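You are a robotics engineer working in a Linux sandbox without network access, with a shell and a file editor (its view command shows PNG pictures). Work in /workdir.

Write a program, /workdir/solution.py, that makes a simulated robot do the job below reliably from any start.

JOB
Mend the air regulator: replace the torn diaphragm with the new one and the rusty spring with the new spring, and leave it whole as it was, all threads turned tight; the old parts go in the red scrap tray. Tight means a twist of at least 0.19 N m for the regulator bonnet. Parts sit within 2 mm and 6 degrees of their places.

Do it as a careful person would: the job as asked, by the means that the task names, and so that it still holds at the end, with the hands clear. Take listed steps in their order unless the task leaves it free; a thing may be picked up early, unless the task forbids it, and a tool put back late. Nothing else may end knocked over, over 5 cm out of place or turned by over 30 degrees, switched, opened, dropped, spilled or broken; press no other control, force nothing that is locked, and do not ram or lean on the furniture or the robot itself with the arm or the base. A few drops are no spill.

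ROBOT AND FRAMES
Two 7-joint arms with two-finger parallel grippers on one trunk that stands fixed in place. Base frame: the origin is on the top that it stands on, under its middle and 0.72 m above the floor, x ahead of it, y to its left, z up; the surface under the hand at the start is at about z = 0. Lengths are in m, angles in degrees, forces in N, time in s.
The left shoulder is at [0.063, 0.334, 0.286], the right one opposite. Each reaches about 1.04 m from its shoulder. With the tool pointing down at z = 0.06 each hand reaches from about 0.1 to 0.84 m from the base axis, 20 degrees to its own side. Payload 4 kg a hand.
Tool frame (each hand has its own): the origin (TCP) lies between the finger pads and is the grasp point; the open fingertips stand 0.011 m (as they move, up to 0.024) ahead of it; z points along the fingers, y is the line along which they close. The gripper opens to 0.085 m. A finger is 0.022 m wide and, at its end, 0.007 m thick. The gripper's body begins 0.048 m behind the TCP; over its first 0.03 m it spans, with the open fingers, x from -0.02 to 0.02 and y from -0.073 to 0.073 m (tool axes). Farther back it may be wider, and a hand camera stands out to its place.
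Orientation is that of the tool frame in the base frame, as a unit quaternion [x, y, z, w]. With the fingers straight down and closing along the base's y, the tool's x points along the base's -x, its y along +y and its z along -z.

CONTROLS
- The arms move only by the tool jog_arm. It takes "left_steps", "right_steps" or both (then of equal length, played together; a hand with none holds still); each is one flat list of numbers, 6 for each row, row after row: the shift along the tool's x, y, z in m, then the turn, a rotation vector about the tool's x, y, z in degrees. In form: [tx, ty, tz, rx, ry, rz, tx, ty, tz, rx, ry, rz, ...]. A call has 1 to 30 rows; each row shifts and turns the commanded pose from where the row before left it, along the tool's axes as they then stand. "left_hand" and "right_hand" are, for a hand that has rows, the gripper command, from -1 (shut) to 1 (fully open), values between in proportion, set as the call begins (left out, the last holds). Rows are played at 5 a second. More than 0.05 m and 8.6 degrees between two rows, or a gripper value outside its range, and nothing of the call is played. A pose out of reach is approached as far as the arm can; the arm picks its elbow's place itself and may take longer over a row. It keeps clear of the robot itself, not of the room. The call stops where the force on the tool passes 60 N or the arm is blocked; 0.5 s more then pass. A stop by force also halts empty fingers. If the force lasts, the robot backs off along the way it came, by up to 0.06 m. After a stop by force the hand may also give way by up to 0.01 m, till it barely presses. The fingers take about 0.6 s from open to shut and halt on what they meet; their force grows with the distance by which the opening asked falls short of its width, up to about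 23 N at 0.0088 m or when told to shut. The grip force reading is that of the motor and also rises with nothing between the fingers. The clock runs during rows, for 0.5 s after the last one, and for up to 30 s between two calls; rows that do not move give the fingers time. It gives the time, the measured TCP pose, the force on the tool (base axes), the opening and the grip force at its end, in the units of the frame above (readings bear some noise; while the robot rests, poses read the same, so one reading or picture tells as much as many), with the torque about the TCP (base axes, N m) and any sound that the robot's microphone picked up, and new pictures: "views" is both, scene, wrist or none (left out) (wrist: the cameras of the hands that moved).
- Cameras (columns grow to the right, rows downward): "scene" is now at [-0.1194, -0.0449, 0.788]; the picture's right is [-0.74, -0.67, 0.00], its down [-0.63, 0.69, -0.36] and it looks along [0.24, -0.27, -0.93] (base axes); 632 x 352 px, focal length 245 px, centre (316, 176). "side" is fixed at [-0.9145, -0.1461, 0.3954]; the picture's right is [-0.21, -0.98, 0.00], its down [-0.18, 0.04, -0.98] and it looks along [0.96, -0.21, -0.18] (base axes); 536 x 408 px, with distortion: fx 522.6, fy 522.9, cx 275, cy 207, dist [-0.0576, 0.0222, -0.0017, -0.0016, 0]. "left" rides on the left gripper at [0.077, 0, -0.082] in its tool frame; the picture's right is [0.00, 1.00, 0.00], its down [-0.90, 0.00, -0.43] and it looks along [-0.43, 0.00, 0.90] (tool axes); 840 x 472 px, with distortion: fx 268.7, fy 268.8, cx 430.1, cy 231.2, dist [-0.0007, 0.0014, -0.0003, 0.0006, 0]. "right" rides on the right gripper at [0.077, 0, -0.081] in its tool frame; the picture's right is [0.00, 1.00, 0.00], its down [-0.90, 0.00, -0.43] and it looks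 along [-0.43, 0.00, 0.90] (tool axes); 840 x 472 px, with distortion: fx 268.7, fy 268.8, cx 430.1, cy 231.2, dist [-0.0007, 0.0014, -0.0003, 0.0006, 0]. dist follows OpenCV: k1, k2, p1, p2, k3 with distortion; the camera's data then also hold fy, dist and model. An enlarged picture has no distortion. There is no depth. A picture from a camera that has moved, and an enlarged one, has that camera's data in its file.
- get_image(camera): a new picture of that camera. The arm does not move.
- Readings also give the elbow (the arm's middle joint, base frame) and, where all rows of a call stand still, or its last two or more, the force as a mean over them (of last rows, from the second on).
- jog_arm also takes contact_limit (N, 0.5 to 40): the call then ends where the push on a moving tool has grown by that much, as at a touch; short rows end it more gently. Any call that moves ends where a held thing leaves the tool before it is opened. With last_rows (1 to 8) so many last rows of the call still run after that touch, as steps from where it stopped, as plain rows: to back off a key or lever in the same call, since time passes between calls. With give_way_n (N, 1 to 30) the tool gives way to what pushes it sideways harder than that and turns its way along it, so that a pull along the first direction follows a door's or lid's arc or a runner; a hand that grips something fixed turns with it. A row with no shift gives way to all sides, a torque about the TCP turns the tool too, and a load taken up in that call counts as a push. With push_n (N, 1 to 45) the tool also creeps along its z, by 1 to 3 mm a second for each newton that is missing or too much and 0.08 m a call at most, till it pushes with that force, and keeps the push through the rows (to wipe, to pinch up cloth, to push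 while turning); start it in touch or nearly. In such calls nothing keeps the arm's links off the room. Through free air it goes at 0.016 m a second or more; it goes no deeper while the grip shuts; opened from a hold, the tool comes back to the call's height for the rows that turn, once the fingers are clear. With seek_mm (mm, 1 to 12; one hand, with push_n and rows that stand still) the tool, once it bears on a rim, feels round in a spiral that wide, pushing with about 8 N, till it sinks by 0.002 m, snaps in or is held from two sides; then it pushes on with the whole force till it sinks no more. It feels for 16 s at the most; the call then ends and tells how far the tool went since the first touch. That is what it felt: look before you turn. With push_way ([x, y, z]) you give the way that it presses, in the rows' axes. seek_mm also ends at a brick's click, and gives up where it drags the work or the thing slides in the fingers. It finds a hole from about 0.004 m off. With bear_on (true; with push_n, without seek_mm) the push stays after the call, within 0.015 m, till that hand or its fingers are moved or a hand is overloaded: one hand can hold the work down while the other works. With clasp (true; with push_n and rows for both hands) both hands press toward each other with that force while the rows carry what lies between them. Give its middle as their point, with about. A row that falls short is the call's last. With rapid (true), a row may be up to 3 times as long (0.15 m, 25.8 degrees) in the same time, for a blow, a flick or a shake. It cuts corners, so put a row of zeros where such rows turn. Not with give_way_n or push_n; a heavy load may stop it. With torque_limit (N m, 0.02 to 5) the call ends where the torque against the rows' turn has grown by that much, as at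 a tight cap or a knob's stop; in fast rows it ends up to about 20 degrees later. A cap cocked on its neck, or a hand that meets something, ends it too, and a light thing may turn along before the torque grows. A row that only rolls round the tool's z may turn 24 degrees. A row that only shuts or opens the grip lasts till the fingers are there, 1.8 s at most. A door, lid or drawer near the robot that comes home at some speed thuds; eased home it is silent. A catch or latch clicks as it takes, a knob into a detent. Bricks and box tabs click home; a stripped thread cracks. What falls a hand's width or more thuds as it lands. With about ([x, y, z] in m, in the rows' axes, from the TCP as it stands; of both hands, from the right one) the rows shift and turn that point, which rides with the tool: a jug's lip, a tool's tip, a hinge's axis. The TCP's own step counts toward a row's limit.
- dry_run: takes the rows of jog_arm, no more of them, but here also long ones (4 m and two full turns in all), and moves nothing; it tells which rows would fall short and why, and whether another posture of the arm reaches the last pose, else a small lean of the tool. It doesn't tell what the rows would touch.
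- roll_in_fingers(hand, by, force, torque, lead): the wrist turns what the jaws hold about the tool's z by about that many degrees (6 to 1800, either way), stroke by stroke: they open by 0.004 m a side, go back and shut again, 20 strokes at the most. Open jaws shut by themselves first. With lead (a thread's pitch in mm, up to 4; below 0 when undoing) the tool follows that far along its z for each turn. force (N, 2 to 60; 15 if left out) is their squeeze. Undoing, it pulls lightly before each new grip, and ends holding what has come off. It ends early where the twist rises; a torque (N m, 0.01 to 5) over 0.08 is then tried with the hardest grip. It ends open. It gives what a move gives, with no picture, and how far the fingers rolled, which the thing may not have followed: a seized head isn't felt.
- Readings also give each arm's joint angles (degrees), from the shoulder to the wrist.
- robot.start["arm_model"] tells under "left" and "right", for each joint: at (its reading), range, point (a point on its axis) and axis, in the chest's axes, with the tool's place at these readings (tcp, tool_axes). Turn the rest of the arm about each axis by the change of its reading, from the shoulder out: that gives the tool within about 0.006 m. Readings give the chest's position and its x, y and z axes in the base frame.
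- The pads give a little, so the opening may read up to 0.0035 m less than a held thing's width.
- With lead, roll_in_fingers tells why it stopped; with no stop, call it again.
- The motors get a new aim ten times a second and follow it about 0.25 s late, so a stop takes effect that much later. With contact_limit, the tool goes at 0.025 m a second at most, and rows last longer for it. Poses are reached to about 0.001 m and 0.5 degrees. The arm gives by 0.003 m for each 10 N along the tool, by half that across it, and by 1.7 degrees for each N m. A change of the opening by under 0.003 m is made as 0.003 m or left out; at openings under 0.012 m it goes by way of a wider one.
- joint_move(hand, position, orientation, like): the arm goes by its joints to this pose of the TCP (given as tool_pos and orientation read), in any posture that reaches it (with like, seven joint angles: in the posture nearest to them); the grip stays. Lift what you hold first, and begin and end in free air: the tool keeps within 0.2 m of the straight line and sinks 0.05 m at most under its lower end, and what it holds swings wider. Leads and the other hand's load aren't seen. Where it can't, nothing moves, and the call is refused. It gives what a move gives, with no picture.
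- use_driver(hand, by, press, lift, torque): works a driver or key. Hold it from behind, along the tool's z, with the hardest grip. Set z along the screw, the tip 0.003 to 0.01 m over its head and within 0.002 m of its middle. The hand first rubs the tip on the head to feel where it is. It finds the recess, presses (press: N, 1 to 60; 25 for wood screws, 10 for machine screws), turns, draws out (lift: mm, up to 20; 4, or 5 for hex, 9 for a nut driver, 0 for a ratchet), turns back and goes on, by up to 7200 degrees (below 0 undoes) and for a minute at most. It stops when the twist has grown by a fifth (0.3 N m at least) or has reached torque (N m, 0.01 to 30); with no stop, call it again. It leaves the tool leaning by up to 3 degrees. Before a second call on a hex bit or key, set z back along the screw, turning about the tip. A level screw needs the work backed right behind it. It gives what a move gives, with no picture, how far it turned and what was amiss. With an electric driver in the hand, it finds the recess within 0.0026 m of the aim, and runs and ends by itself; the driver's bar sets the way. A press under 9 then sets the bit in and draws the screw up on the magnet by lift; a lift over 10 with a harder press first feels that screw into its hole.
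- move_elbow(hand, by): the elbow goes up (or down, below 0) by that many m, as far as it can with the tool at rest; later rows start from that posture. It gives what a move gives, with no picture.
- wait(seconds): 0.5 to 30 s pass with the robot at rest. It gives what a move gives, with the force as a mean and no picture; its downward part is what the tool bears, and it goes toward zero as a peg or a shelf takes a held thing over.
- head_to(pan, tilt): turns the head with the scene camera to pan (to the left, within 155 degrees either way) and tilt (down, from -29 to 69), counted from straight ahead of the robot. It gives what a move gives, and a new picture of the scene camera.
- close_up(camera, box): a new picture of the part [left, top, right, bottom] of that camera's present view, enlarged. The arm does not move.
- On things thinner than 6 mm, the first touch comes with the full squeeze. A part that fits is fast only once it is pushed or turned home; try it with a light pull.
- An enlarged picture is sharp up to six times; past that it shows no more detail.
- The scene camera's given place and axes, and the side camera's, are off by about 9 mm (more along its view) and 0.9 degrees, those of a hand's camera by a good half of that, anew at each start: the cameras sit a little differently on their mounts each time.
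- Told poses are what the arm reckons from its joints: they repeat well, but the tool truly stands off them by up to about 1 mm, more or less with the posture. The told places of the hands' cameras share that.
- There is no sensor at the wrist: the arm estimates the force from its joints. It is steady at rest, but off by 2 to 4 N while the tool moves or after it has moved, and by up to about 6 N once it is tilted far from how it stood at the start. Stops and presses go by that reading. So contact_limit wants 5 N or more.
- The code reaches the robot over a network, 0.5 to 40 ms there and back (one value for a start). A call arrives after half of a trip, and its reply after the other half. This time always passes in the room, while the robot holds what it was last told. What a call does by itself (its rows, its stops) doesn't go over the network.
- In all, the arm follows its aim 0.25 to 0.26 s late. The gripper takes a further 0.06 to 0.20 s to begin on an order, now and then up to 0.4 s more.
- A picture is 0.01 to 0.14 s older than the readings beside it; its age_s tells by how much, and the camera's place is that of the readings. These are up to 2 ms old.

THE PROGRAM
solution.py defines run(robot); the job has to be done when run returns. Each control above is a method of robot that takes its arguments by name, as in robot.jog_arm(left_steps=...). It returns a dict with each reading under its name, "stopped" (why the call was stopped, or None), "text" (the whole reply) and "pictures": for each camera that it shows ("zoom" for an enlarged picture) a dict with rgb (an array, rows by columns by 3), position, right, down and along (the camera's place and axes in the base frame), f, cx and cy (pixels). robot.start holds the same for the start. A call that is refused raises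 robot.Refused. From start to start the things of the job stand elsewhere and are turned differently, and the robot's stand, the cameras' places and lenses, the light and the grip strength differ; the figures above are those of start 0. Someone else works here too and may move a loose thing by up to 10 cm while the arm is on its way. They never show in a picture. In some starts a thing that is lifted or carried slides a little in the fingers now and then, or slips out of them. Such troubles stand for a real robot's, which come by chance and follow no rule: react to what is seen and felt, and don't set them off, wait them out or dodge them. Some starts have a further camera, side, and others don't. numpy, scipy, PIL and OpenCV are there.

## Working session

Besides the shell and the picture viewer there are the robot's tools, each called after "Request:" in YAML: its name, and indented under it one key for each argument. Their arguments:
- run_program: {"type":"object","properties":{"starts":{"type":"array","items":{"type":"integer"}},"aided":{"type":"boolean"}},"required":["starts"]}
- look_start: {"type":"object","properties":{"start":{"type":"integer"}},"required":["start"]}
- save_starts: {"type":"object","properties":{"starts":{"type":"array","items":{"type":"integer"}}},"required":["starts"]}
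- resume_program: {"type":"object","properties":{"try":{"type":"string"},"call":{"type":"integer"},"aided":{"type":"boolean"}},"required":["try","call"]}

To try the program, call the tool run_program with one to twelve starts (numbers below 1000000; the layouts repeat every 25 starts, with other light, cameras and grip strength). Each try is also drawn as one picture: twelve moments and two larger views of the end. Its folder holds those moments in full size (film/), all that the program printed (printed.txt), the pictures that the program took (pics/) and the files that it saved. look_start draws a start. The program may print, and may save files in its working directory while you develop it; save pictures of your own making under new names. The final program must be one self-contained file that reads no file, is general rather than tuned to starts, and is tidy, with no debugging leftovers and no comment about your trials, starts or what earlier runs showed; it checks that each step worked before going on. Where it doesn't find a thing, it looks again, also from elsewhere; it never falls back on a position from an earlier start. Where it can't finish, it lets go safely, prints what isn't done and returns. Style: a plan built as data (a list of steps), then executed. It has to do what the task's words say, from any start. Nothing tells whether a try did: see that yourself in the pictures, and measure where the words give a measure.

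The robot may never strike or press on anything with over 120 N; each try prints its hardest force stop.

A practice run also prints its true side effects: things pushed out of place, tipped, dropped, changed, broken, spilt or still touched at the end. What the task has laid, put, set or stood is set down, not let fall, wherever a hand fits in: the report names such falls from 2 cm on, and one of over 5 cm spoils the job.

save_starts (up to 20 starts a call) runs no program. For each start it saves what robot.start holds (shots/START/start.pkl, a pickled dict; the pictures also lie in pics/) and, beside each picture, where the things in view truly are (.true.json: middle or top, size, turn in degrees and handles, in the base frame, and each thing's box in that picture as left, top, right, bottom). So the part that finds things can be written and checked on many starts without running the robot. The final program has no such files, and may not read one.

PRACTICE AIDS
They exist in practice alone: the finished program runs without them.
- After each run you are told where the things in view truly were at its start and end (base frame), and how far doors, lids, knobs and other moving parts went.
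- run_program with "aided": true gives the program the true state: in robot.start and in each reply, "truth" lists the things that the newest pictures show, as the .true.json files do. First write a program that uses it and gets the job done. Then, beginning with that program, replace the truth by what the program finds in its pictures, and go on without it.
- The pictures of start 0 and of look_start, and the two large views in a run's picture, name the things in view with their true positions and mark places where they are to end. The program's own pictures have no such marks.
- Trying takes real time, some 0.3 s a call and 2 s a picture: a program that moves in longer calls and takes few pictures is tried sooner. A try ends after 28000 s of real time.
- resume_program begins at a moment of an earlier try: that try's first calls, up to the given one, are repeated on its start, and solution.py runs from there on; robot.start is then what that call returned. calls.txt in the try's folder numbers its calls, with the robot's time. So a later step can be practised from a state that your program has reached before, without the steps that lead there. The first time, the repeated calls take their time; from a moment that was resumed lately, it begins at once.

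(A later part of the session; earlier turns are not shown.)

```bash
cd /workdir && cat src/60_job.py
```

```text
# --------------------------------------------------------------------------- the job

SURE = 0.22
GUARD = 10


class Mechanic:
    """The steps of the job. Each checks its result, raises Trouble if that is wrong, and can then be begun again."""

    def __init__(self, robot):
        self.robot = robot
        self.arms = [Arm(robot, "left"), Arm(robot, "right")]
        self.room = Room(self.arms)
        self.places = self.room.places
        self.astray = set()
        self.bare = None
        self.threaded = THREAD_TURN

    # ---- looking

    def calibrate_cameras(self):
        for arm in self.arms:
            if arm.calibrate() < 0.4:
                raise Trouble(f"the {arm.hand} camera does not show its fingers clearly")

    def map_bench(self):
        for pan in (0, -40, 40):
            data = self.robot.head_to(pan=pan, tilt=69)["pictures"]["scene"]
            picture = Picture(data, told_pose(data))
            unseen = picture.covered_by(self.room.robot_balls(), 0.003)
            self.bare = picture.ground[bare_bench(picture, unseen)]
            unseen |= ~picture.area_of(self.bare)
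            for fixture, find in ((TRAY, find_tray), (REGULATOR, find_board), (LEAFLET, find_leaflet)):
                pose = find(picture, unseen)
                if pose:
                    self.places[fixture] = pose
                    unseen |= self.area_of(picture, fixture, 0.01) | (fixture is REGULATOR and self.fittings_in(picture, 0.02))
            if REGULATOR in self.places:
                return self.room.bound(self.bare)
        raise Trouble("the regulator is not to be seen")

    def area_of(self, picture, thing, slack):
        if isinstance(thing, Part):
            return picture.area_of(self.places[thing].outer(thing.shape.bounds(slack)))
        rim = thing.outline(slack)
        return picture.area_of(self.places[thing].outer(np.vstack([rim, at_height(rim, 0)])))

    def fittings_in(self, picture, slack):
        return np.any([picture.area_of(self.places[REGULATOR].outer(vec(0, y) + np.vstack([rectangle(*size[:2], z, slack) for z in (0.012, size[2])])))
                       for y, size in REGULATOR_BOXES], axis=0)

    def unknown_in(self, picture, part):
        """The pixels on the bench, the board and the tray's floor that show something besides the things already placed."""
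        covered = picture.covered_by(self.room.robot_balls(), 0) | self.fittings_in(picture, 0.001)
        for thing in self.places.keys() - FLOORS.keys() - {part}:
            covered |= self.area_of(picture, thing, thing.margin)
        mask = (picture.foreign > 0.5) & (depth_inside(self.room.bench, picture.ground) > -0.02)
        for fixture in FLOORS.keys() & self.places.keys():
            mask &= ~self.area_of(picture, fixture, fixture.margin)
            if part in self.astray:
                mask |= picture.odd_in(picture.area_of(self.places[fixture].outer(rectangle(*FLOORS[fixture], -0.004))) & ~covered)
        return mask & ~covered

    def search(self, thing, points, weights, recognise):
        """Looks from ever new places at the points where a thing may be, until it is recognised."""
        for _ in range(6):
            arm, posture, quality = self.room.lookout(points, weights, {thing})
            self.room.travel(arm, posture)
            if recognise(arm, arm.glance()):
                return
            weights = weights * (1 - 0.9 * quality)
        raise Lost(f"the {thing.name} is not to be seen")

    def bench_spots(self, near, reach):
        spots = near + grid(*[np.arange(-reach, reach, 0.02)] * 2, [0])
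        return spots[(norm(spots - near) < reach) & (depth_inside(self.room.bench, spots) > 0)]

    def locate_regulator(self):
        """Measures the board and the bonnet, and corrects what the head camera saw by the difference."""
        rough = self.places[REGULATOR]

        def recognise(arm, picture):
            board = find_board(picture, picture.covered_by(self.room.robot_balls(), 0) | (norm(picture.ground - rough.pos) > 0.16))
            bonnet = board and self.measure(arm, BONNET, Guess(board.raised(BONNET.shape.seat), spread_of([0.003, 0.006, 0.0005])))
            if not bonnet:
                return False
            shift = board.pos - rough.pos
            self.places.update({thing: Pose(pose.pos + shift, pose.rot) for thing, pose in self.places.items()})
            self.places[REGULATOR] = board.spun(180 * (board.inner(bonnet.pos)[1] > 0))
            self.bare = self.bare + shift
            self.room.bound(self.bare)
            for part in (NECK, TORN_DIAPHRAGM, RUSTY_SPRING, BUTTON, BONNET):
                self.places[part] = Pose(at_height(bonnet.pos, part.shape.seat))
            return True

        points = rough.outer(np.vstack([REGULATOR.outline(0.02), rectangle(0.06, 0.06, 0.1)]))
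        self.search(REGULATOR, points, np.ones(len(points)), recognise)

    def locate_tray(self):
        def recognise(arm, picture):
            unseen = picture.covered_by(self.room.robot_balls(), 0)
            tray = find_tray(picture, unseen)
            if tray:
                self.places[TRAY] = tray
            return tray and sample((~unseen).astype(np.float32), picture.project(tray.outer(TRAY.outline(0)))).mean() > 0.8

        if TRAY in self.places:
            points = self.places[TRAY].outer(TRAY.outline(0.02))
        else:
            points = self.bench_spots(self.places[REGULATOR].pos, 0.5)
        self.search(TRAY, points, np.ones(len(points)), recognise)

    def ground(self, point):
        """The point set down on the bench, the board or the tray's floor."""
        return at_height(point, sum(size[2] for fixture, size in FLOORS.items() if fixture in self.places
                                    and box_distance(at_height(self.places[fixture].inner(point), 0), *size) < 0))

    def guesses_at(self, picture, pixel, part):
        """The ways in which a part may rest behind a pixel; only one that has gone astray may have fallen over."""
        for rest in part.shape.rests if part in self.astray else [0]:
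            lying = part.shape.lying(rest)
            height = lying.outer(UP * part.shape.middle)[2]
            level = self.ground(picture.lift(pixel, height))[2]
            spot = Pose(at_height(picture.lift(pixel, level + height), level))
            for bearing in range(0, 360, 30) if rest % 180 else [0]:
                yield Guess(spot.spun(bearing).then(lying), spread_of([0.004, 0.004, 0.0003], spin=10 * bool(rest % 180)), 0.04)

    def locate(self, part):
        """Finds a loose part, beginning where it was last."""
        last = self.places.get(part)
        near = at_height((last or self.places[REGULATOR]).pos, 0)

        def recognise(arm, picture):
            pixels = blobs(picture, self.unknown_in(picture, part))
            gaps = norm(picture.lift(pixels) - near)
            groups = [list(self.guesses_at(picture, pixels[i], part)) for i in np.argsort(gaps)[:6] if gaps[i] < 0.45]
            if last and NECK in self.stack(last):
                groups.insert(0, [Guess(self.seat(part).raised(0.002), spread_of([0.002, 0.002, 0.003], (5, 5)), 0.05)])
            for guesses in groups:
                pose = self.measure(arm, part, *guesses)
                if pose:
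                    self.places[part] = pose
                    self.astray.discard(part)
                    return True
            return False

        points = self.bench_spots(near, 0.35) + 0.025 * UP
        points = points[self.room.distance(points, {part}) > 0.005]
        self.search(part, points, np.exp(-(norm(points - near) / (0.1 if last else 0.2)) ** 2), recognise)

    def measure(self, arm, part, *guesses):
        """The pose of a part near one of the guesses, as the hand's camera sees it, or None."""
        picture = arm.close_up(np.vstack([pose.outer(part.shape.bounds(0.003 + 2 * spread[:2].max())) for pose, spread, _ in guesses]))
        eye, others = picture.camera.pos, self.places | ({arm.held: arm.load()} if arm.held else {})
        others = {other: pose for other, pose in others.items() if isinstance(other, Part) and other not in self.astray | {part}
                  and norm(pose.pos - guesses[0].pose.pos) < 0.1}

        def hidden(points):
            return np.any([arm.hides(eye, points)] + [behind_solid(pose.inner(eye), pose.inner(points), other.shape.encloses)
                                                      for other, pose in others.items()], axis=0)

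        pose, support = max((measure(picture, part.shape, guess, hidden) for guess in guesses), key=lambda fit: fit[1])
        return pose if support > SURE else None

    def confirm(self, arm, part, pose):
        """Measures a part where it should rest; if it is not there, it has gone astray."""
        spread = spread_of([0.002, 0.002, 0.0005], spin=4 * bool(part.shape.rest_of(pose) % 180))
        found = self.measure(arm, part, Guess(pose, spread))
        self.places[part] = found or pose
        if not found:
            self.astray.add(part)
        return found

    def measure_load(self, arm):
        """Learns how the part now sits in the fingers, through which it may have slid; tells whether it was seen."""
        slide = (arm.held.shape.height - arm.held.shape.tip) / 3
        guess = arm.load().raised(-slide)
        pose = self.measure(arm, arm.held, Guess(guess, spread_of([0, 0.0004, slide], (0.5, 2))),
                            Guess(guess, spread_of([0.003, 0.0005, slide], (0.5, 8)), 0.05))
        if pose:
            arm.grasp = arm.grasp._replace(pose=pose.inverse().then(arm.pose))
        return bool(pose)

    # ---- places

    def holder(self, part):
        return next((arm for arm in self.arms if arm.held is part), None)

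    def whereabouts(self, part):
        """The pose of a part; one that has gone astray is looked for first."""
        if part in self.astray:
            self.locate(part)
        return self.holder(part).load() if self.holder(part) else self.places[part]

    def stack(self, place):
        """The parts that stand on top of each other at a place."""
        return {thing for thing, pose in self.places.items() if isinstance(thing, Part) and norm((pose.pos - place.pos)[:2]) < 0.008}

    def seat(self, part):
        unthreaded = np.clip(THREAD_TURN - self.threaded, 0, THREAD_TURN) * (part is BONNET)
        return Pose(at_height(self.places[NECK].pos, part.shape.seat + unthreaded / 360 * THREAD_PITCH))

    def level_site(self, part, points, costs):
        """A site at points of a level. A part that has fallen over may go down there at a tilt, the less the better."""
        fallen = part.shape.rest_of(self.whereabouts(part))
        tilts = {max(rest - turned, 0) for rest in part.shape.rests if rest <= fallen for turned in (0, 90)}
        best = np.argsort(costs)[:240:5 * len(tilts)] if len(points) > 50 else np.argsort(costs)
        if not len(best):
            raise Trouble(f"there is no room for the {part.name}")
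        return Site(part, [Pose(point).then(part.shape.lying(tilt)) for point in points[best] for tilt in tilts], {part},
                    [cost - costs.min() + tilt / 60 for cost in costs[best] for tilt in tilts], slack=0.012 * bool(fallen))

    def free_site(self, part):
        """On the bare bench near the regulator, well away from everything."""
        middle, robot = at_height(self.places[NECK].pos, 0), self.room.robot_balls()
        points = self.bench_spots(middle, 0.4)
        room = np.min([self.room.distance(points + 0.01 * UP, {part}), (cdist(points, robot[:, :3]) - robot[:, 3]).min(1),
                       depth_inside(self.room.bench, points)], axis=0) - part.shape.radius
        free = (cdist(points, self.bare[::5]).min(1) < 0.015) & (room > 0.015)
        return self.level_site(part, points[free], (norm(points - middle) + np.maximum(0.07 - room, 0) / 0.06)[free])

    def tray_site(self, part):
        points = self.places[TRAY].outer(grid((-0.02, 0, 0.02), (-0.04, -0.02, 0, 0.02, 0.04), [TRAY_FLOOR]))
        room = self.room.distance(points + 0.005 * UP, {part}) - part.shape.radius
        return self.level_site(part, points[room > 0.008], np.maximum(0.025 - room[room > 0.008], 0) / 0.03)

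    # ---- handling

    def choose(self, part, onward=None, sweeps=(0,)):
        """The station at which to take a part, such that the same grasp serves for the site where it goes next."""
        place = part.shape.settled(self.whereabouts(part))
        rest, best, best_mark = part.shape.rest_of(place), None, 0
        site = Site(part, [place], self.stack(place) | {part}, sweeps=sweeps)
        if rest % 180:
            nudges = grid((0, -15, 15), (0, -10, 10, -20, 20))
            site = site._replace(spots=[part.shape.nudged(place, *nudge) for nudge in nudges], costs=abs(nudges) @ (0.05, 0.025), yaws=(0,))
        options = [self.room.station(arm, grasp, site) for arm in self.arms
                   for grasp in (part.shape.side_grasps(rest) if rest else part.shape.top_grasps())]
        for station in sorted(options, key=lambda station: -station.mark * station.grasp.liking):
            if station.mark * station.grasp.liking > best_mark:
                mark = min(station.mark, self.room.station(station.arm, station.grasp, onward).mark if onward else 1)
                if mark * station.grasp.liking > best_mark:
                    best, best_mark = station, mark * station.grasp.liking
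        if not best:
            raise Trouble(f"no hand can get at the {part.name}")
        return best

    def approach(self, station):
        self.room.travel(station.arm, station.posture, station.spot.then(station.grasp.pose).raised(station.site.part.shape.hover))
        station.arm.settle()

    def take(self, station):
        """Comes down on a part and shuts the fingers on it."""
        arm, grasp, part = station.arm, station.grasp, station.site.part
        arm.open_to(grasp.width + APPROACH_GAP)
        self.approach(station)
        turned = part.shape.settled(self.places[part]).inverse().then(station.spot)
        if not self.confirm(arm, part, self.places[part]):
            raise Trouble(f"the {part.name} is not where it was")
        place = part.shape.settled(self.places[part]).then(turned)
        goal = place.then(grasp.pose)
        arm.glide(goal.raised(part.shape.hover * 0.8))
        if arm.glide(goal, step=0.005, contact_limit=GUARD):
            raise Trouble(f"the fingers met something over the {part.name}")
        arm.open_to(0)
        if not arm.spans(grasp):
            self.astray.add(part)
            raise Trouble(f"the fingers missed the {part.name}")
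        centred = place.pos - arm.pose.inner(place.outer(UP * part.shape.waist))[1] * arm.pose.rot[:, 1]
        arm.grasp = Grasp(Pose(centred, place.rot).inverse().then(arm.pose), arm.width)

    def lift(self, arm, part):
        """Raises a gripped part; tells whether it came free."""
        start, arm.held = arm.aim, part
        if arm.glide(start.raised(0.012), step=0.002, contact_limit=7):
            arm.held = None
            arm.glide(start)
            return False
        del self.places[part]
        arm.glide(start.raised(part.shape.hover), step=0.005)
        arm.settle()
        self.measure_load(arm)
        self.rise(arm)
        return True

    def rise(self, arm):
        """Goes straight up until the fingers and their load are clear of everything."""
        for _ in range(6):
            if self.room.spare(arm, arm.q[None], arm.in_tool())[0, -2 * FINGER_BALLS:].min() < 0.005:
                arm.glide(arm.aim.raised(0.015))

    def bring(self, site):
        """Carries a part over its site; it is taken first if need be."""
        part = site.part
        if not self.holder(part):
            station = self.choose(part, site)
            self.take(station)
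            if not self.lift(station.arm, part):
                raise Trouble(f"the {part.name} sticks")
        arm = self.holder(part)
        for _ in range(3):
            station = self.room.station(arm, arm.grasp, site)
            if station.mark <= 0:
                break
            self.approach(station)
            self.measure_load(arm)
            change = station.grasp.pose.inverse().then(arm.grasp.pose)
            if norm(change.pos) < 0.006 and tilt_of(change) < 6:
                return station
        raise Trouble(f"the hand cannot bring the {part.name} to its place")

    def lower(self, arm, spot, entry):
        """Feels the held part down towards a spot, slowly over the last stretch."""
        goal = spot.then(arm.grasp.pose)
        arm.glide(goal.raised(arm.held.shape.hover * 0.9))
        if not arm.glide(goal.raised(entry + 0.006), step=0.005, contact_limit=GUARD):
            goal = Pose(goal.pos + at_height(goal.pos - arm.pose.pos, 0) / 2, goal.rot)
            arm.glide(goal.raised(entry + 0.003))
            arm.glide(goal.raised(-0.004), step=0.001, contact_limit=5)

    def height_over(self, arm, spot):
        return (arm.load().pos - spot.pos)[2]

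    def release(self, arm, part):
        self.places[part] = arm.load()
        arm.open_to(arm.width + APPROACH_GAP)
        arm.glide(arm.aim.raised(part.shape.hover))
        arm.settle()

    def set_down(self, station):
        """Lets a part go on a level. If it touches early, it has slid in the fingers or something is in the way."""
        arm, spot, (part, *_, slack) = station.arm, station.spot, station.site
        self.lower(arm, spot, slack)
        if self.height_over(arm, spot) > slack + 0.004 and self.measure_load(arm) and self.height_over(arm, spot) > slack + 0.004:
            self.bare = self.bare[norm(self.bare - spot.pos) > 0.06]
            raise Trouble(f"something is in the way under the {part.name}")
        self.release(arm, part)
        self.confirm(arm, part, part.shape.settled(spot))

    def lay_aside(self, part):
        self.set_down(self.bring(self.free_site(part)))
        self.whereabouts(part)

    def in_tray(self, part):
        middle = self.places[TRAY].inner(self.places[part].outer(UP * part.shape.middle))
        return box_distance(middle, *TRAY_SIZE) < 0

    def scrap(self, part):
        self.whereabouts(part)
        if self.holder(part) or not self.in_tray(part):
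            station = self.bring(self.tray_site(part))
            picture = station.arm.glance()
            ring = picture.project(self.ground(station.spot.pos) + circle(part.shape.radius + 0.004, 0, 24))
            if (sample(picture.redness, ring) > 0.6).mean() < 0.4:
                self.locate_tray()
                station = self.bring(self.tray_site(part))
            self.set_down(station)

    def set_on(self, part, base):
        """Brings a part down on its base in the regulator, feeling for its place if it catches on a rim."""
        site = Site(part, [self.seat(part)], self.stack(self.places[NECK]) | {part})
        for _ in range(3):
            station = self.bring(site)
            arm, under = station.arm, self.places[base]
            self.places[base] = under = self.measure(arm, base, Guess(under, spread_of([0.0015, 0.0015, 0.0007]))) or under
            spot = Pose(under.pos + self.seat(part).pos - self.seat(base).pos, station.spot.rot)
            self.lower(arm, spot, part.shape.entry)
            print(f"  left {self.height_over(arm, spot):.4f}")
            if 0.002 < self.height_over(arm, spot) < part.shape.entry + 0.003:
                arm.feel_home()
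                print(f"  left {self.height_over(arm, spot):.4f} after seek")
            if self.height_over(arm, spot) < 0.002:
                return arm
            arm.glide(arm.aim.raised(part.shape.hover - self.height_over(arm, spot)))
            self.measure_load(arm)
            self.rise(arm)
        raise Trouble(f"the {part.name} does not go home")

    def check_seat(self, arm, part):
        """Raises Trouble unless the part is seen to sit in its place in the regulator."""
        pose = self.measure(arm, part, Guess(self.places[part], spread_of([0.001, 0.001, 0.0012], (1.5, 1.5))))
        if not pose:
            self.astray.add(part)
            raise Trouble(f"the {part.name} is not seen in its place")
        neck = self.places[NECK]
        neck = part is not BONNET and self.measure(arm, NECK, Guess(neck, spread_of([0.001, 0.001, 0.0007]))) or neck
        off = pose.pos - neck.pos - (self.seat(part).pos - self.seat(NECK).pos)
        print("  off", (off * 1000).round(1))
        if abs(off).max() > 0.0025 or tilt_of(pose) > 5:
            self.places[part] = pose
            raise Trouble(f"the {part.name} sits askew")
        self.places[part] = Pose(pose.pos)

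    def fit(self, part, base):
        for _ in range(4):
            if part.shape.rest_of(self.whereabouts(part)) == 0:
                arm = self.set_on(part, base)
                self.release(arm, part)
                return self.check_seat(arm, part)
            self.lay_aside(part)
        raise Trouble(f"the {part.name} cannot be stood up")

    # ---- the thread

    def angle(self, station):
        return wrap(heading(station.arm.aim) - heading(station.spot.then(station.grasp.pose)))

    def turn_to(self, station, angle, lead=0.0, **limits):
        """Turns the hand about the bonnet to an angle within the station's sweep, rising by the lead for a full turn."""
        arm, degrees = station.arm, angle - self.angle(station)
        if abs(degrees) > 1:
            arm.twist(arm.aim.then(arm.grasp.pose.inverse()).pos, degrees, degrees / 360 * lead, **limits)

    def open_at(self, station, angle):
        station.arm.open_to(station.grasp.width + APPROACH_GAP)
        self.turn_to(station, angle)

    def grip_at(self, station, angle):
        self.open_at(station, angle)
        station.arm.open_to(0)
        if not station.arm.spans(station.grasp):
            raise Trouble("the fingers missed the bonnet")

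    def stroke(self, station, sense, **limits):
        """Turns the bonnet along its thread from a new grip, outward for a sense of 1, inward for -1; tells how far."""
        start, end = sorted((0, station.sweep))[::sense]
        self.grip_at(station, start)
        self.turn_to(station, end, THREAD_PITCH, **limits)
        turned = abs(self.angle(station) - start)
        self.threaded = min(self.threaded - sense * turned, THREAD_TURN)
        self.places[BONNET] = self.seat(BONNET)
        return turned

    def on_neck(self):
        return not self.holder(BONNET) and NECK in self.stack(self.whereabouts(BONNET))

    def unscrew(self):
        if not self.on_neck():
            return
        station = self.choose(BONNET, sweeps=(STROKE, -STROKE))
        self.take(station)
        for _ in range(24):
            if self.threaded < -STROKE:
                self.grip_at(station, 0)
                if self.lift(station.arm, BONNET):
                    return
            self.stroke(station, 1)
        raise Trouble("the bonnet does not come off")

    def tighten(self):
        """The torque reading is rough, so the thread's end has to stop several strokes running before it is believed."""
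        if not self.on_neck():
            self.fit(BONNET, NECK)
        station = self.choose(BONNET, sweeps=(STROKE, -STROKE))
        self.take(station)
        self.threaded, stops = max(self.threaded, 0), 0
        for _ in range(24):
            turned = self.stroke(station, -1, torque_limit=0.3)
            stops = stops + 1 if turned < STROKE / 3 and self.threaded > THREAD_TURN - STROKE else 0
            if stops == 3:
                self.turn_to(station, self.angle(station) - 8, step=2)
                self.open_at(station, 0)
                station.arm.glide(station.arm.aim.raised(BONNET.shape.hover))
                station.arm.settle()
                return self.check_seat(station.arm, BONNET)
        self.get_clear()
        self.unscrew()
        raise Trouble("the bonnet does not come tight")

    # ---- getting clear

    def make_room(self):
        self.room.choose_homes()

    def withdraw(self):
        for arm in sorted(self.arms, key=lambda arm: (arm.q == arm.home).all()):
            self.room.park(arm)

    def take_stock(self, arm):
        """A part that the fingers still have, or have caught again, counts as held; any other has gone astray below."""
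        part, arm.held = arm.held, None
        arm.settle()
        if arm.width > 0.002:
            arm.held, arm.grasp = part, arm.grasp._replace(width=arm.width)
            self.places.pop(part, None)
            self.measure_load(arm)
        else:
            below = self.ground(arm.load().pos)
            self.places[part] = self.seat(part) if norm((below - self.places[NECK].pos)[:2]) < 0.03 else Pose(below)
            self.astray.add(part)

    def get_clear(self):
        """After a trouble: leaves both hands empty and clear of things."""
        for arm in self.arms:
            if arm.held:
                self.take_stock(arm)
            if arm.shut and not arm.held:
                arm.open_to(arm.grasp.width + APPROACH_GAP if arm.grasp else FULL_OPENING)
            if self.room.walls:
                self.rise(arm)
            if arm.held:
                self.lay_aside(arm.held)


PLAN = [
    ("calibrate the hand cameras", Mechanic.calibrate_cameras),
    ("map the bench", Mechanic.map_bench),
    ("locate the regulator", Mechanic.locate_regulator),
    ("locate the scrap tray", Mechanic.locate_tray),
    ("locate the new diaphragm", Mechanic.locate, NEW_DIAPHRAGM),
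    ("locate the new spring", Mechanic.locate, NEW_SPRING),
    ("choose where the idle arm waits", Mechanic.make_room),
    ("unscrew the bonnet", Mechanic.unscrew),
    ("lay the bonnet aside", Mechanic.lay_aside, BONNET),
    ("lay the spring button aside", Mechanic.lay_aside, BUTTON),
    ("scrap the rusty spring", Mechanic.scrap, RUSTY_SPRING),
    ("scrap the torn diaphragm", Mechanic.scrap, TORN_DIAPHRAGM),
    ("fit the new diaphragm", Mechanic.fit, NEW_DIAPHRAGM, NECK),
    ("fit the new spring", Mechanic.fit, NEW_SPRING, NEW_DIAPHRAGM),
    ("put the spring button back", Mechanic.fit, BUTTON, NEW_SPRING),
    ("put the bonnet back", Mechanic.fit, BONNET, NECK),
    ("screw the bonnet tight", Mechanic.tighten),
    ("take the hands away", Mechanic.withdraw),
]
ATTEMPTS = 6


def attempt(mechanic, words, step, *arguments):
    """Tries a step several times; tells whether it worked."""
    for count in range(ATTEMPTS):
        try:
            if count:
                mechanic.get_clear()
            step(mechanic, *arguments)
            print(f"Done: {words}.")
            return True
        except (Trouble, mechanic.robot.Refused) as trouble:
            print(f"Trouble while trying to {words}: {trouble}.")
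    return False


def run(robot):
    mechanic = Mechanic(robot)
    for index, step in enumerate(PLAN):
        if not attempt(mechanic, *step):
            attempt(mechanic, "let go safely", Mechanic.get_clear)
            attempt(mechanic, *PLAN[-1])
            print("Not done: " + "; ".join(words for words, *_ in PLAN[index:]) + ".")
            return
```

```bash
cd /workdir && cat src/00_head.py src/20_parts.py src/50_arm.py
```

```text
"""Mend the air regulator: swap its torn diaphragm and rusty spring for the new ones.

The head camera maps the bench. Each hand camera is calibrated on its own fingers and then measures
parts and seats by their outlines. Every move is first rehearsed on a ball model of the robot.
Lengths are in metres, angles in degrees unless they are rotation vectors.
"""
from dataclasses import dataclass
from functools import cached_property
from typing import Callable, NamedTuple

import cv2
import numpy as np
from scipy.sparse.csgraph import dijkstra
from scipy.spatial import ConvexHull
from scipy.spatial.distance import cdist
from scipy.spatial.transform import Rotation

FULL_OPENING = 0.085
TRAY_SIZE = (0.13, 0.17, 0.03)
TRAY_FLOOR = 0.004
LEAFLET_SIZE = (0.42, 0.153, 0.263)
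BOARD_SIZE = (0.17, 0.11, 0.012)
# The block, its fittings and the gauge: how far each lies along the board's y, and its size.
REGULATOR_BOXES = ((-0.006, (0.056, 0.056, 0.056)), (-0.006, (0.142, 0.024, 0.047)), (0.03, (0.042, 0.05, 0.054)))
THREAD_PITCH = 0.0015
THREAD_TURN = 1080
STROKE = 96
APPROACH_GAP = 0.01
SWING_SPEED = 19.0
BARRED = 1000.0
ALL_ROUND = range(0, 360, 10)


class Trouble(Exception):
    """A step went wrong; it may be tried again after a fresh look."""


class Lost(Trouble):
    """A thing was not found, though it was looked for from several places."""
# --------------------------------------------------------------------------- the things

TOP_LEANS = {0: 1.0, 10: 0.95, 20: 0.85, 30: 0.7, 40: 0.5, -10: 0.7, -20: 0.5, -30: 0.35}
SIDE_LEANS = {45: 1.0, 55: 0.8, 35: 0.9, 25: 0.8, 10: 0.8, 0: 0.8, -15: 0.7, -30: 0.6, -45: 0.5}


class Grasp(NamedTuple):
    """The tool's pose in a part's frame, the width between the fingers there, and how well this grasp is liked."""
    pose: Pose
    width: float
    liking: float = 1.0


@dataclass(frozen=True, eq=False)
class Shape:
    """A turned part. Its frame has the origin in the middle of its foot and z along its axis."""
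    profile: tuple          # corners (radius, height) from the foot up
    seat: float             # height of its foot in the regulator
    entry: float = 0.0      # this far above its seat it can first touch something
    hover: float = 0.05     # it is lifted this far before it is carried
    width: float = 0.0      # between the fingers when it is held from above
    tip: float = 0.0        # the fingers then reach down to this height on it
    pinch: float = 0.0      # and the middle of the pads crosses its axis at this height
    rests: tuple = (0,)     # the tilts at which it can lie
    waist: float = 0.0      # where it is held when it lies
    girth: float = 0.0      # between the fingers there
    spins = (0.0,)
    spin_spread = 0.0

    @cached_property
    def radius(self):
        return max(r for r, _ in self.profile)

    @cached_property
    def height(self):
        return max(z for _, z in self.profile)

    @cached_property
    def middle(self):
        """The height of the middle of its outline."""
        points = grid(np.linspace(0, self.radius, 30), [0], np.linspace(0, self.height, 30))
        return points[self.encloses(points), 2].mean()

    def lying(self, tilt):
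        """Its pose on a level, tipped towards x, with its middle over the origin."""
        rot = about_y(tilt)
        return Pose(-vec(rot[0, 2] * self.middle, 0, min(0, *(rot[2] @ vec(r, 0, z) for r, z in self.profile))), rot)

    def rest_of(self, pose):
        return min(self.rests, key=lambda rest: abs(rest - tilt_of(pose)))

    def settled(self, pose):
        """The pose with the same waist and the nearest tilt of rest."""
        rest, axis = self.rest_of(pose), pose.rot[:, 2]
        rot = about_z(np.degrees(np.arctan2(axis[1], axis[0])) if rest % 180 else heading(pose)) @ about_y(rest)
        return Pose(pose.pos + (axis - rot[:, 2]) * self.waist, rot)

    def nudged(self, pose, yaw, roll):
        """A lying pose turned a little about the waist and rolled, as the closing fingers would leave it."""
        waist = pose.outer(UP * self.waist)
        return Pose(waist, about_z(yaw)).then(Pose(pose.pos - waist, pose.rot)).spun(roll)

    def top_grasps(self):
        for lean, liking in TOP_LEANS.items():
            rot = tool_frame(0, lean)
            past_axis = (self.pinch - self.tip - 0.011 * abs(rot[2, 0])) / -rot[2, 2]
            yield Grasp(Pose(UP * self.pinch + rot[:, 2] * (past_axis - tip_reach(self.width)), rot), self.width, liking)

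    def side_grasps(self, rest):
        """Round its waist as it lies, with the pads just clear of the ground and the camera on either side."""
        lying = self.lying(rest)
        for lean, liking in SIDE_LEANS.items():
            for rot, view in ((tool_frame(180, -lean), 1.0), (tool_frame(0, lean), 0.8)):
                tip = lying.outer(UP * self.waist) + rot[:, 2] * 0.008
                tip = at_height(tip, max(tip[2], 0.002 + 0.011 * abs(rot[2, 0])))
                yield Grasp(lying.inverse().then(Pose(tip - rot[:, 2] * tip_reach(self.girth), rot)), self.girth, liking * view)

    def encloses(self, p):
        radius, z = norm(p[..., :2]) + 0.0002, p[..., 2]
        return sum(((low <= z) != (high <= z)) & (radius < first + (z - low) * (second - first) / (high - low))
                   for (first, low), (second, high) in zip(self.profile, self.profile[1:]) if low != high) % 2 == 1

    def bounds(self, slack):
        return circle(np.full(2, self.radius + slack), np.array([-slack, self.height + slack]), 12).reshape(-1, 3)

    def balls(self, pose):
        """Balls round its foot and at its top."""
        centres = np.vstack([circle(self.radius - 0.003, 0.006, 10), UP * (self.height - 0.006)])
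        return np.column_stack([pose.outer(centres), np.full(len(centres), 0.008)])

    def edges(self, eye):
        """Points and directions of the rims and flanks that are seen from the eye."""
        radii, heights = np.transpose(self.profile)
        rims = circle(radii, heights, 48)
        points, tangents = [rims.reshape(-1, 3)], [unit(np.cross(UP, rims)).reshape(-1, 3)]
        for (radius, low), (above, high) in zip(self.profile, self.profile[1:]):
            if radius == above < norm(eye[:2]):
                flanks = np.arctan2(eye[1], eye[0]) + np.arccos(radius / norm(eye[:2])) * np.array([[-1], [1]])
                points.append(vec(radius * np.cos(flanks), radius * np.sin(flanks),
                                  np.arange(min(low, high) + 0.001, max(low, high), 0.002)).reshape(-1, 3))
                tangents.append(UP + 0 * points[-1])
        points, tangents = np.vstack(points), np.vstack(tangents)
        seen = ~behind_solid(eye, points, self.encloses)
        return points[seen], tangents[seen]


class Coil(Shape):
    """A spring of seven turns of wire. The end turns are traced more densely, as the others look all alike."""
    spins = tuple(range(0, 360, 45))
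    spin_spread = 0.25

    def edges(self, eye):
        wire, turns = 0.00153, np.interp(np.arange(331), (0, 60, 240, 330), (0, 1, 6, 7))
        angles, radius = 2 * np.pi * turns, self.radius - wire
        middle = vec(radius * np.cos(angles), radius * np.sin(angles),
                     np.interp(turns, (0, 1, 6, 7), (0.0017, 0.0042, self.height - 0.0042, self.height - 0.0017)))
        tangents = unit(np.gradient(middle, axis=0))
        aside = unit(np.cross(tangents, middle - eye)) * wire
        points, tangents = np.vstack([middle + aside, middle - aside]), np.vstack([tangents, tangents])
        seen = ~behind_balls(eye, points, np.column_stack([middle, np.full(len(middle), 0.93 * wire)]))
        return points[seen], tangents[seen]


@dataclass(frozen=True, eq=False)
class Part:
    name: str
    shape: Shape
    margin = 0.002

    def distance(self, p):
        return outside(norm(p[..., :2]) - self.shape.radius, p[..., 2] - self.shape.height, -p[..., 2])


@dataclass(frozen=True, eq=False)
class Fixture:
    """A larger thing that stays where it is: its solid, the room to leave it, and the outline it is known by."""
    name: str
    distance: Callable
    margin: float
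    outline: Callable


def tray_distance(p):
    length, width, _ = TRAY_SIZE
    return outside(box_distance(p, *TRAY_SIZE), np.minimum(length / 2 - abs(p[..., 0]), width / 2 - abs(p[..., 1])) - 0.005)


def regulator_distance(p):
    return np.min([box_distance(p - vec(0, y), *size) for y, size in ((0, BOARD_SIZE), *REGULATOR_BOXES)], axis=0)


def leaflet_distance(p):
    length, depth, height = LEAFLET_SIZE
    face = (p[..., 2] * depth - (p[..., 1] + depth / 2) * height) / np.hypot(depth, height)
    return outside(abs(p[..., 0]) - length / 2, np.maximum(face, outside(p[..., 1] - depth / 2 - 0.042, p[..., 2] - height)))


def leaflet_outline(grow):
    length, depth, height = LEAFLET_SIZE
    return apply(turn(vec(np.arctan2(height, depth), 0)), rectangle(length, np.hypot(depth, height), 0, grow)) + UP * height / 2


TRAY = Fixture("red scrap tray", tray_distance, 0.002, lambda grow: rectangle(*TRAY_SIZE, grow))
REGULATOR = Fixture("regulator", regulator_distance, 0.002, lambda grow: rectangle(*BOARD_SIZE, grow))
LEAFLET = Fixture("leaflet", leaflet_distance, 0.015, leaflet_outline)
FLOORS = {REGULATOR: BOARD_SIZE, TRAY: (*TRAY_SIZE[:2], TRAY_FLOOR)}


def millimetres(*corners):
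    return tuple((radius / 1000, height / 1000) for radius, height in corners)


DIAPHRAGM = Shape(millimetres((21.8, 0), (22, 2), (17.5, 3), (13, 2), (13, 4), (7, 4), (7, 16.5), (5.5, 18)),
                  seat=0.063, entry=0.006, width=0.014, tip=0.0065, pinch=0.022, rests=(0, 136, 180), waist=0.0015, girth=0.044)
SPRING = Coil(millimetres((10.8, 0), (10.8, 34)),
              seat=0.067, entry=0.015, width=0.0212, tip=0.014, pinch=0.03, rests=(0, 90), waist=0.017, girth=0.0212)

TORN_DIAPHRAGM = Part("torn diaphragm", DIAPHRAGM)
NEW_DIAPHRAGM = Part("new diaphragm", DIAPHRAGM)
RUSTY_SPRING = Part("rusty spring", SPRING)
NEW_SPRING = Part("new spring", SPRING)
NECK = Part("regulator's neck", Shape(
    millimetres((25.1, 0), (25.1, 11), (24.3, 12), (22.9, 12), (22.4, 11), (22.4, 7), (4, 7), (4, 4)), seat=0.056))
BUTTON = Part("spring button", Shape(
    millimetres((7.2, 0.5), (7.2, 6), (11.1, 6), (11.1, 14.5), (9, 16), (2.5, 16)),
    seat=0.095, entry=0.007, width=0.0221, tip=0.007, pinch=0.018, rests=(0, 57, 90, 180), waist=0.0105, girth=0.0221))
BONNET = Part("regulator bonnet", Shape(
    millimetres((28.7, 0), (28.7, 14), (17.3, 27.5), (17.3, 58), (16, 60), (7, 60), (7, 65), (4, 65), (4, 73), (3, 74)),
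    seat=0.057, entry=0.008, hover=0.072, width=0.0343, tip=0.033, pinch=0.05, rests=(0, 104.5), waist=0.046, girth=0.0343))
# --------------------------------------------------------------------------- the arms

class Arm:
    """One arm with its hand and camera. `aim` is the commanded pose, `pose` the measured one."""

    def __init__(self, robot, hand):
        self.robot, self.hand = robot, hand
        self.chain = Chain(robot.start, hand)
        self.held, self.grasp, self.shut = None, None, False
        self.note(robot.start)
        self.home, self.aim = self.q, self.pose
        self.lens = robot.start["pictures"][hand]
        self.camera = self.pose.inverse().then(told_pose(self.lens))

    def note(self, reply):
        """Takes in the readings of a reply; tells why the call was stopped, if it was."""
        position, orientation, angles, self.width = (reply[f"{self.hand}_{name}"] for name in (
            "tool_pos", "orientation", "joint angles", "width"))
        self.pose, self.q = Pose(np.array(position), Rotation.from_quat(orientation).as_matrix()), np.array(angles)
        if self.held and ("held thing" in str(reply["stopped"]) or not self.spans(self.grasp)):
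            self.aim = self.pose
            raise Trouble(f"the {self.held.name} slipped in the fingers")
        return reply["stopped"]

    def in_tool(self):
        """The balls of the hand and, after them, of what it holds."""
        balls = hand_balls(self.width)
        return np.vstack([balls, self.held.shape.balls(self.grasp.pose.inverse())]) if self.held else balls

    def balls(self, q):
        return self.chain.balls(q, self.in_tool())

    def follow(self, path, count, **limits):
        """Plays a path, a function from 0..1 to poses, in so many rows; tells whether something stopped the tool."""
        rows = []
        for goal in zip(*path(np.linspace(0, 1, count + 1)[1:])):
            way = self.aim.inverse().then(Pose(*goal))
            row = np.r_[way.pos.round(4), Rotation.from_matrix(way.rot).as_rotvec(degrees=True).round(2)]
            self.aim = self.aim.changed(np.r_[row[:3], np.radians(row[3:])])
            rows += row.tolist()
        stopped = self.note(self.robot.jog_arm(**{f"{self.hand}_steps": rows}, **limits))
        if stopped and "contact_limit" not in limits:
            self.aim = self.pose
        elif stopped:
            poses = path(np.linspace(0, 1, 500))
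            self.aim = poses.at((norm(poses.pos - self.pose.pos) + 0.03 * norm(poses.rot - self.pose.rot).sum(1)).argmin())
        if norm(self.aim.pos - self.pose.pos) > 0.008:
            self.aim = self.pose
            raise Trouble(f"the {self.hand} arm did not follow")
        return bool(stopped)

    def glide(self, goal, step=0.01, **limits):
        start = self.aim
        shift, rotvec = goal.pos - start.pos, Rotation.from_matrix(start.rot.T @ goal.rot).as_rotvec()
        count = int(np.clip(np.ceil(max(norm(shift) / step, norm(rotvec) / 0.1)), 1, 30))
        return self.follow(lambda t: Pose(start.pos + shift * t[:, None], start.rot @ turn(rotvec * t[:, None])), count, **limits)

    def twist(self, axis, degrees, rise=0.0, step=8.0, **limits):
        """Turns the tool about an upright axis, anticlockwise as seen from above."""
        start = Pose(self.aim.pos - axis, self.aim.rot)
        return self.follow(lambda t: Pose(axis + UP * rise * t[:, None], about_z(degrees * t)).then(start),
                           int(np.clip(np.ceil(abs(degrees) / step), 1, 30)), **limits)

    def swing(self, q, goal=None):
        """By the joints to a posture, or to the pose that this posture stands for; in halves if the whole is refused."""
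        aim = goal or self.chain.pose(q)
        try:
            stopped = self.note(self.robot.joint_move(hand=self.hand, position=aim.pos.tolist(), like=q.tolist(),
                                                      orientation=Rotation.from_matrix(aim.rot).as_quat().tolist()))
        except self.robot.Refused:
            if abs(q - self.q).max() < 10:
                raise
            self.swing((self.q + q) / 2)
            return self.swing(q, goal)
        self.aim = self.pose if stopped else aim
        if stopped:
            raise Trouble(f"the {self.hand} arm was stopped on its way")

    def feel_home(self):
        """Presses down and feels round in a small spiral until the held part sinks."""
        self.note(self.robot.jog_arm(**{f"{self.hand}_steps": [0] * 60}, push_n=8, seek_mm=3, push_way=(-self.pose.rot[2]).tolist()))
        self.aim = self.pose

    def open_to(self, width):
        self.held, self.shut = None, width == 0
        self.note(self.robot.jog_arm(**{f"{self.hand}_steps": [0] * 6, f"{self.hand}_hand": 2 * width / FULL_OPENING - 1}))

    def settle(self):
        self.note(self.robot.wait(seconds=0.5))

    def load(self):
        """The pose of the part that the hand holds."""
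        return self.pose.then(self.grasp.pose.inverse())

    def spans(self, grasp):
        return abs(self.width - grasp.width) < 0.003

    def hides(self, eye, points):
        return behind_solid(self.pose.inner(eye), self.pose.inner(points), lambda p: finger_distance(p, self.width) < 0)

    def view(self, pose):
        return View(self.lens, pose.then(self.camera))

    def glance(self):
        return Picture(self.robot.get_image(camera=self.hand)["pictures"][self.hand], self.pose.then(self.camera))

    def close_up(self, points):
        box = self.view(self.pose).box_around(points)
        return Picture(self.robot.close_up(camera=self.hand, box=box)["pictures"]["zoom"], self.pose.then(self.camera))

    def calibrate(self):
        """Learns from the look of its own fingers how the camera truly sits on the hand."""
        self.open_to(0.05)
        self.settle()
        edges, spread = finger_edges(self.width), spread_of([0.005, 0.005, 0.007], (0.35, 0.35), 0.35)
        picture = self.close_up(self.pose.outer(grid((-0.02, 0.025), (-0.05, 0.05), (-0.03, 0.035))))
        change, support = fit_edges(picture, edges, self.pose, spread, 30000)
        self.camera = Pose(np.zeros(3)).changed(change).inverse().then(self.camera)
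        return support


class Site(NamedTuple):
    """Where a hand is wanted with a part."""
    part: Part
    spots: list                 # poses of the part to choose from
    ignore: set                 # what the hand may come close to there
    costs: tuple = (0.0,)       # how unwelcome each spot is
    yaws: tuple = ALL_ROUND     # by how much a spot may be turned about the vertical
    sweeps: tuple = (0,)        # by one of these angles the hand has to be free to turn there
    slack: float = 0.0          # the part may be let go this far above the spot


class Station(NamedTuple):
    """A way for an arm to work at a site; it is free if its mark is above zero. The posture hovers over the spot."""
    mark: float
    arm: Arm
    grasp: Grasp
    site: Site
    spot: Pose
    sweep: float
    posture: np.ndarray


class Room:
    """Where everything has been seen to stand, and which moves that leaves free."""

    def __init__(self, arms):
        self.arms, self.places = arms, {}
        self.bench = self.walls = None
        balls = np.vstack([arm.balls(arm.q) for arm in arms])
        self.known_free = balls[:, :3] + circle(balls[:, 3] + 0.04, 0, 8)

    def bound(self, bench):
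        """The arms are kept over the bench and within the space that they took up at the start."""
        self.bench = ConvexHull(bench[:, :2])
        self.walls = ConvexHull(np.vstack([bench, *self.known_free])[:, :2])

    def robot_balls(self):
        return np.vstack([MAST] + [arm.balls(arm.q) for arm in self.arms])

    def distance(self, points, ignore=()):
        """How far points lie outside the room left for the things."""
        return np.min([points[..., 2] * 0 + 1] + [thing.distance(pose.inner(points)) - thing.margin
                                                  for thing, pose in self.places.items() if thing not in ignore], axis=0)

    def spare(self, arm, q, in_tool, ignore=()):
        """For each posture and moving ball, its distance from anything it must not touch; the other arm is at home."""
        balls = arm.chain.balls(q, in_tool)
        link = np.r_[arm.chain.link, np.full(len(in_tool), 7)]
        centres, radii = balls[:, link > 1, :3], balls[0, link > 1, 3]
        robot = np.vstack([MAST] + [other.balls(other.home) for other in self.arms if other is not arm])
        to_robot = (cdist(centres.reshape(-1, 3), robot[:, :3]) - robot[:, 3]).min(1).reshape(centres.shape[:2])
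        own = balls[:, None, link < 3]
        to_own = np.where(link[link > 1, None] > link[link < 3] + 2, norm(centres[:, :, None] - own[..., :3]) - own[..., 3], 1)
        return np.min([np.minimum(to_robot, to_own.min(2)) - 0.01, centres[..., 2], depth_inside(self.walls, centres),
                       self.distance(centres, ignore)], axis=0) - radii

    def station(self, arm, grasp, site):
        """The best way for an arm to come down on a site with a grasp."""
        which, yaws, sweeps = grid(np.arange(len(site.spots)), site.yaws, site.sweeps).T
        pos, rot = Pose(*map(np.array, zip(*site.spots))).at(which)
        spots, hover = Pose(pos, about_z(yaws) @ rot), site.part.shape.hover
        postures, reached = arm.chain.posture(spots.then(grasp.pose).raised(hover))
        marks = np.where(reached, np.minimum(arm.chain.spare_angle(postures) / 15, 1), -9)
        in_tool, q = hand_balls(grasp.width + APPROACH_GAP), postures.copy()
        for height, turned in [(hover, 0), (hover / 2, 0), (site.slack, 0)] + [(0, i / 8) for i in range(1, 9) if sweeps.any()]:
            free = np.flatnonzero(marks > 0)
            if len(free):
                goal = spots.at(free).spun(turned * sweeps[free]).then(grasp.pose).raised(height)
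                for _ in range(3):
                    q[free], error = arm.chain.step(q[free], goal)
                spare = self.spare(arm, q[free], in_tool, site.ignore)
                spare[:, -FINGER_BALLS:] = 5 * spare[:, -FINGER_BALLS:] + 0.01
                marks[free] = np.min([marks[free], spare.min(1) / 0.02, arm.chain.spare_angle(q[free]) / 15, 2 - error / 1e-3], axis=0)
        marks = np.where(marks > 0, marks * np.exp(-np.take(site.costs, which) - abs(postures - arm.q).max(1) / 1000), marks)
        best = marks.argmax()
        return Station(marks[best], arm, grasp, site, spots.at(best), sweeps[best], postures[best])

    def lookouts(self, arm, middle, count):
        """Free postures with the hand well above the bench around a point."""
        x, y, z, yaw, lean = np.random.default_rng(0).uniform((-0.25, -0.3, 0.13, 0, -35), (0.3, 0.3, 0.45, 360, 35), (count, 5)).T
        q, reached = arm.chain.posture(Pose(vec(x + middle[0], y + middle[1], z), tool_frame(yaw, lean)))
        q = q[reached & (arm.chain.spare_angle(q) > 0)]
        return q[self.spare(arm, q, arm.in_tool()).min(1) > 0.025]

    def lookout(self, points, weights, ignore):
        """The arm and posture whose camera sees most of the points, and how well it sees each."""
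        options = []
        for arm in self.arms:
            other = np.vstack([MAST] + [other.balls(other.home) for other in self.arms if other is not arm])
            postures = np.vstack([arm.q, self.lookouts(arm, np.average(points, 0, weights), 300)])
            for q, pose, balls in zip(postures, zip(*arm.chain.pose(postures)), arm.balls(postures)):
                view = arm.view(Pose(*pose))
                eye = view.camera.pos
                quality = (view.shows(points, 30) * np.clip((unit(eye - points)[:, 2] - 0.55) / 0.3, 0, 1)
                           * np.clip((0.6 - norm(eye - points)) / 0.2, 0, 1))
                if quality @ weights > 0.3 * max([mark for mark, *_ in options], default=0):
                    seen = np.flatnonzero(quality)
                    quality[seen] *= ~(behind_balls(eye, points[seen], np.vstack([other, balls]))
                                       | behind_solid(eye, points[seen], lambda p: self.distance(p[:, ::3], ignore) < 0, 0.004))
                    options.append((quality @ weights * (1 if (q == arm.q).all() else 0.9 - abs(q - arm.q).max() / 2000), arm, q, quality))
        return max(options, key=lambda option: option[0])[1:]

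    def choose_homes(self):
        """Takes each arm to a posture to wait in, far from where the other one has to reach."""
        for arm, other in (self.arms, self.arms[::-1]):
            goals = np.array([at_height(pose.pos, 0) for thing, pose in self.places.items() if thing is not LEAFLET])
            work = np.vstack([*np.linspace(goals, goals + 0.45 * UP, 6), *np.linspace(goals + 0.45 * UP, other.chain.shoulder, 6)])
            postures = np.vstack([arm.home, self.lookouts(arm, arm.chain.shoulder + vec(0.25, 0), 1500)])
            centres = arm.balls(postures)[:, np.count_nonzero(arm.chain.link < 2):, :3]
            gaps = cdist(centres.reshape(-1, 3), work).min(1).reshape(len(postures), -1)
            crowding = np.exp(-gaps / 0.08).sum(1) + np.exp(-self.spare(arm, postures, arm.in_tool()).min(1) / 0.04) * 5
            self.travel(arm, postures[(crowding + abs(postures - arm.q).max(1) / 300).argmin()])
            arm.home = arm.q

    def toll(self, arm, start, end, least):
        """What a swing costs beyond its time: much if it is barred, a little where it passes close to things."""
        q = np.linspace(start, end, int(abs(end - start)[:6].max() + abs(end - start)[6] / 4) + 2)
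        if self.spare(arm, q[::8], arm.in_tool()).min() < least:
            return BARRED
        spare, tool = self.spare(arm, q, arm.in_tool()).min(1), arm.chain.pose(q).pos
        strays = norm(tool - np.linspace(tool[0], tool[-1], len(q))).max() > 0.15 or tool[:, 2].min() < tool[[0, -1], 2].min() - 0.035
        return BARRED if strays or spare.min() < least else 30 * np.maximum(0.025 - spare, 0).sum()

    def route(self, arm, goal):
        """The postures through which the arm swings to a goal: quickly, with room to spare, and low when it carries."""
        ends = lifted = np.array([arm.q, goal])
        poses = arm.chain.pose(ends)
        near = [*(ends + np.random.default_rng(0).normal(size=(40, 1, 7)) * [8, 8, 5, 10, 15, 15, 25])]
        for height in np.arange(0.04, 0.21, 0.04):
            for _ in range(3):
                lifted, _ = arm.chain.step(lifted, poses.raised(height))
            near.append(lifted)
        near = np.vstack(near)
        near = near[(arm.chain.spare_angle(near) > -3) & (self.spare(arm, near, arm.in_tool()).min(1) > 0.005)]
        nodes = np.vstack([ends, near, self.lookouts(arm, poses.pos.mean(0), 500)])
        least = min(self.spare(arm, ends, arm.in_tool()).min() - 0.001, 0.002)
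        fall = arm.chain.pose(nodes).pos[:, 2] * bool(arm.held)
        costs = cdist(nodes, nodes, "chebyshev") / SWING_SPEED * (1 + 10 * (fall ** 2 + fall[:, None] ** 2)) + 1.5
        checked, best = {}, (BARRED, None)
        for count in range(2000):
            lengths, before = dijkstra(costs, indices=0, return_predecessors=True)
            if lengths[1] >= best[0] * (1 - count / 400 * (best[0] < BARRED)):
                break
            path = [1]
            while path[0]:
                path.insert(0, before[path[0]])
            legs = list(zip(path, path[1:]))
            for leg in set(legs) - checked.keys():
                checked[leg] = self.toll(arm, *nodes[[*leg]], least)
                costs[leg] += checked[leg]
            best = min(best, (sum(costs[leg] for leg in legs), nodes[path[1:]]), key=lambda route: route[0])
        if best[0] >= BARRED:
            raise Trouble(f"the {arm.hand} arm has no free way")
        return best[1]

    def go(self, arm, posture, pose=None):
        if pose or abs(arm.q - posture).max() > 2:
            *between, last = self.route(arm, posture)
            for q in between:
                arm.swing(q)
            arm.swing(last, pose)

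    def park(self, arm):
        self.go(arm, arm.home)
        arm.home = arm.q

    def travel(self, arm, posture, pose=None):
        """Sends the other arm home and this one to a posture."""
        self.park(next(other for other in self.arms if other is not arm))
        self.go(arm, posture, pose)
```

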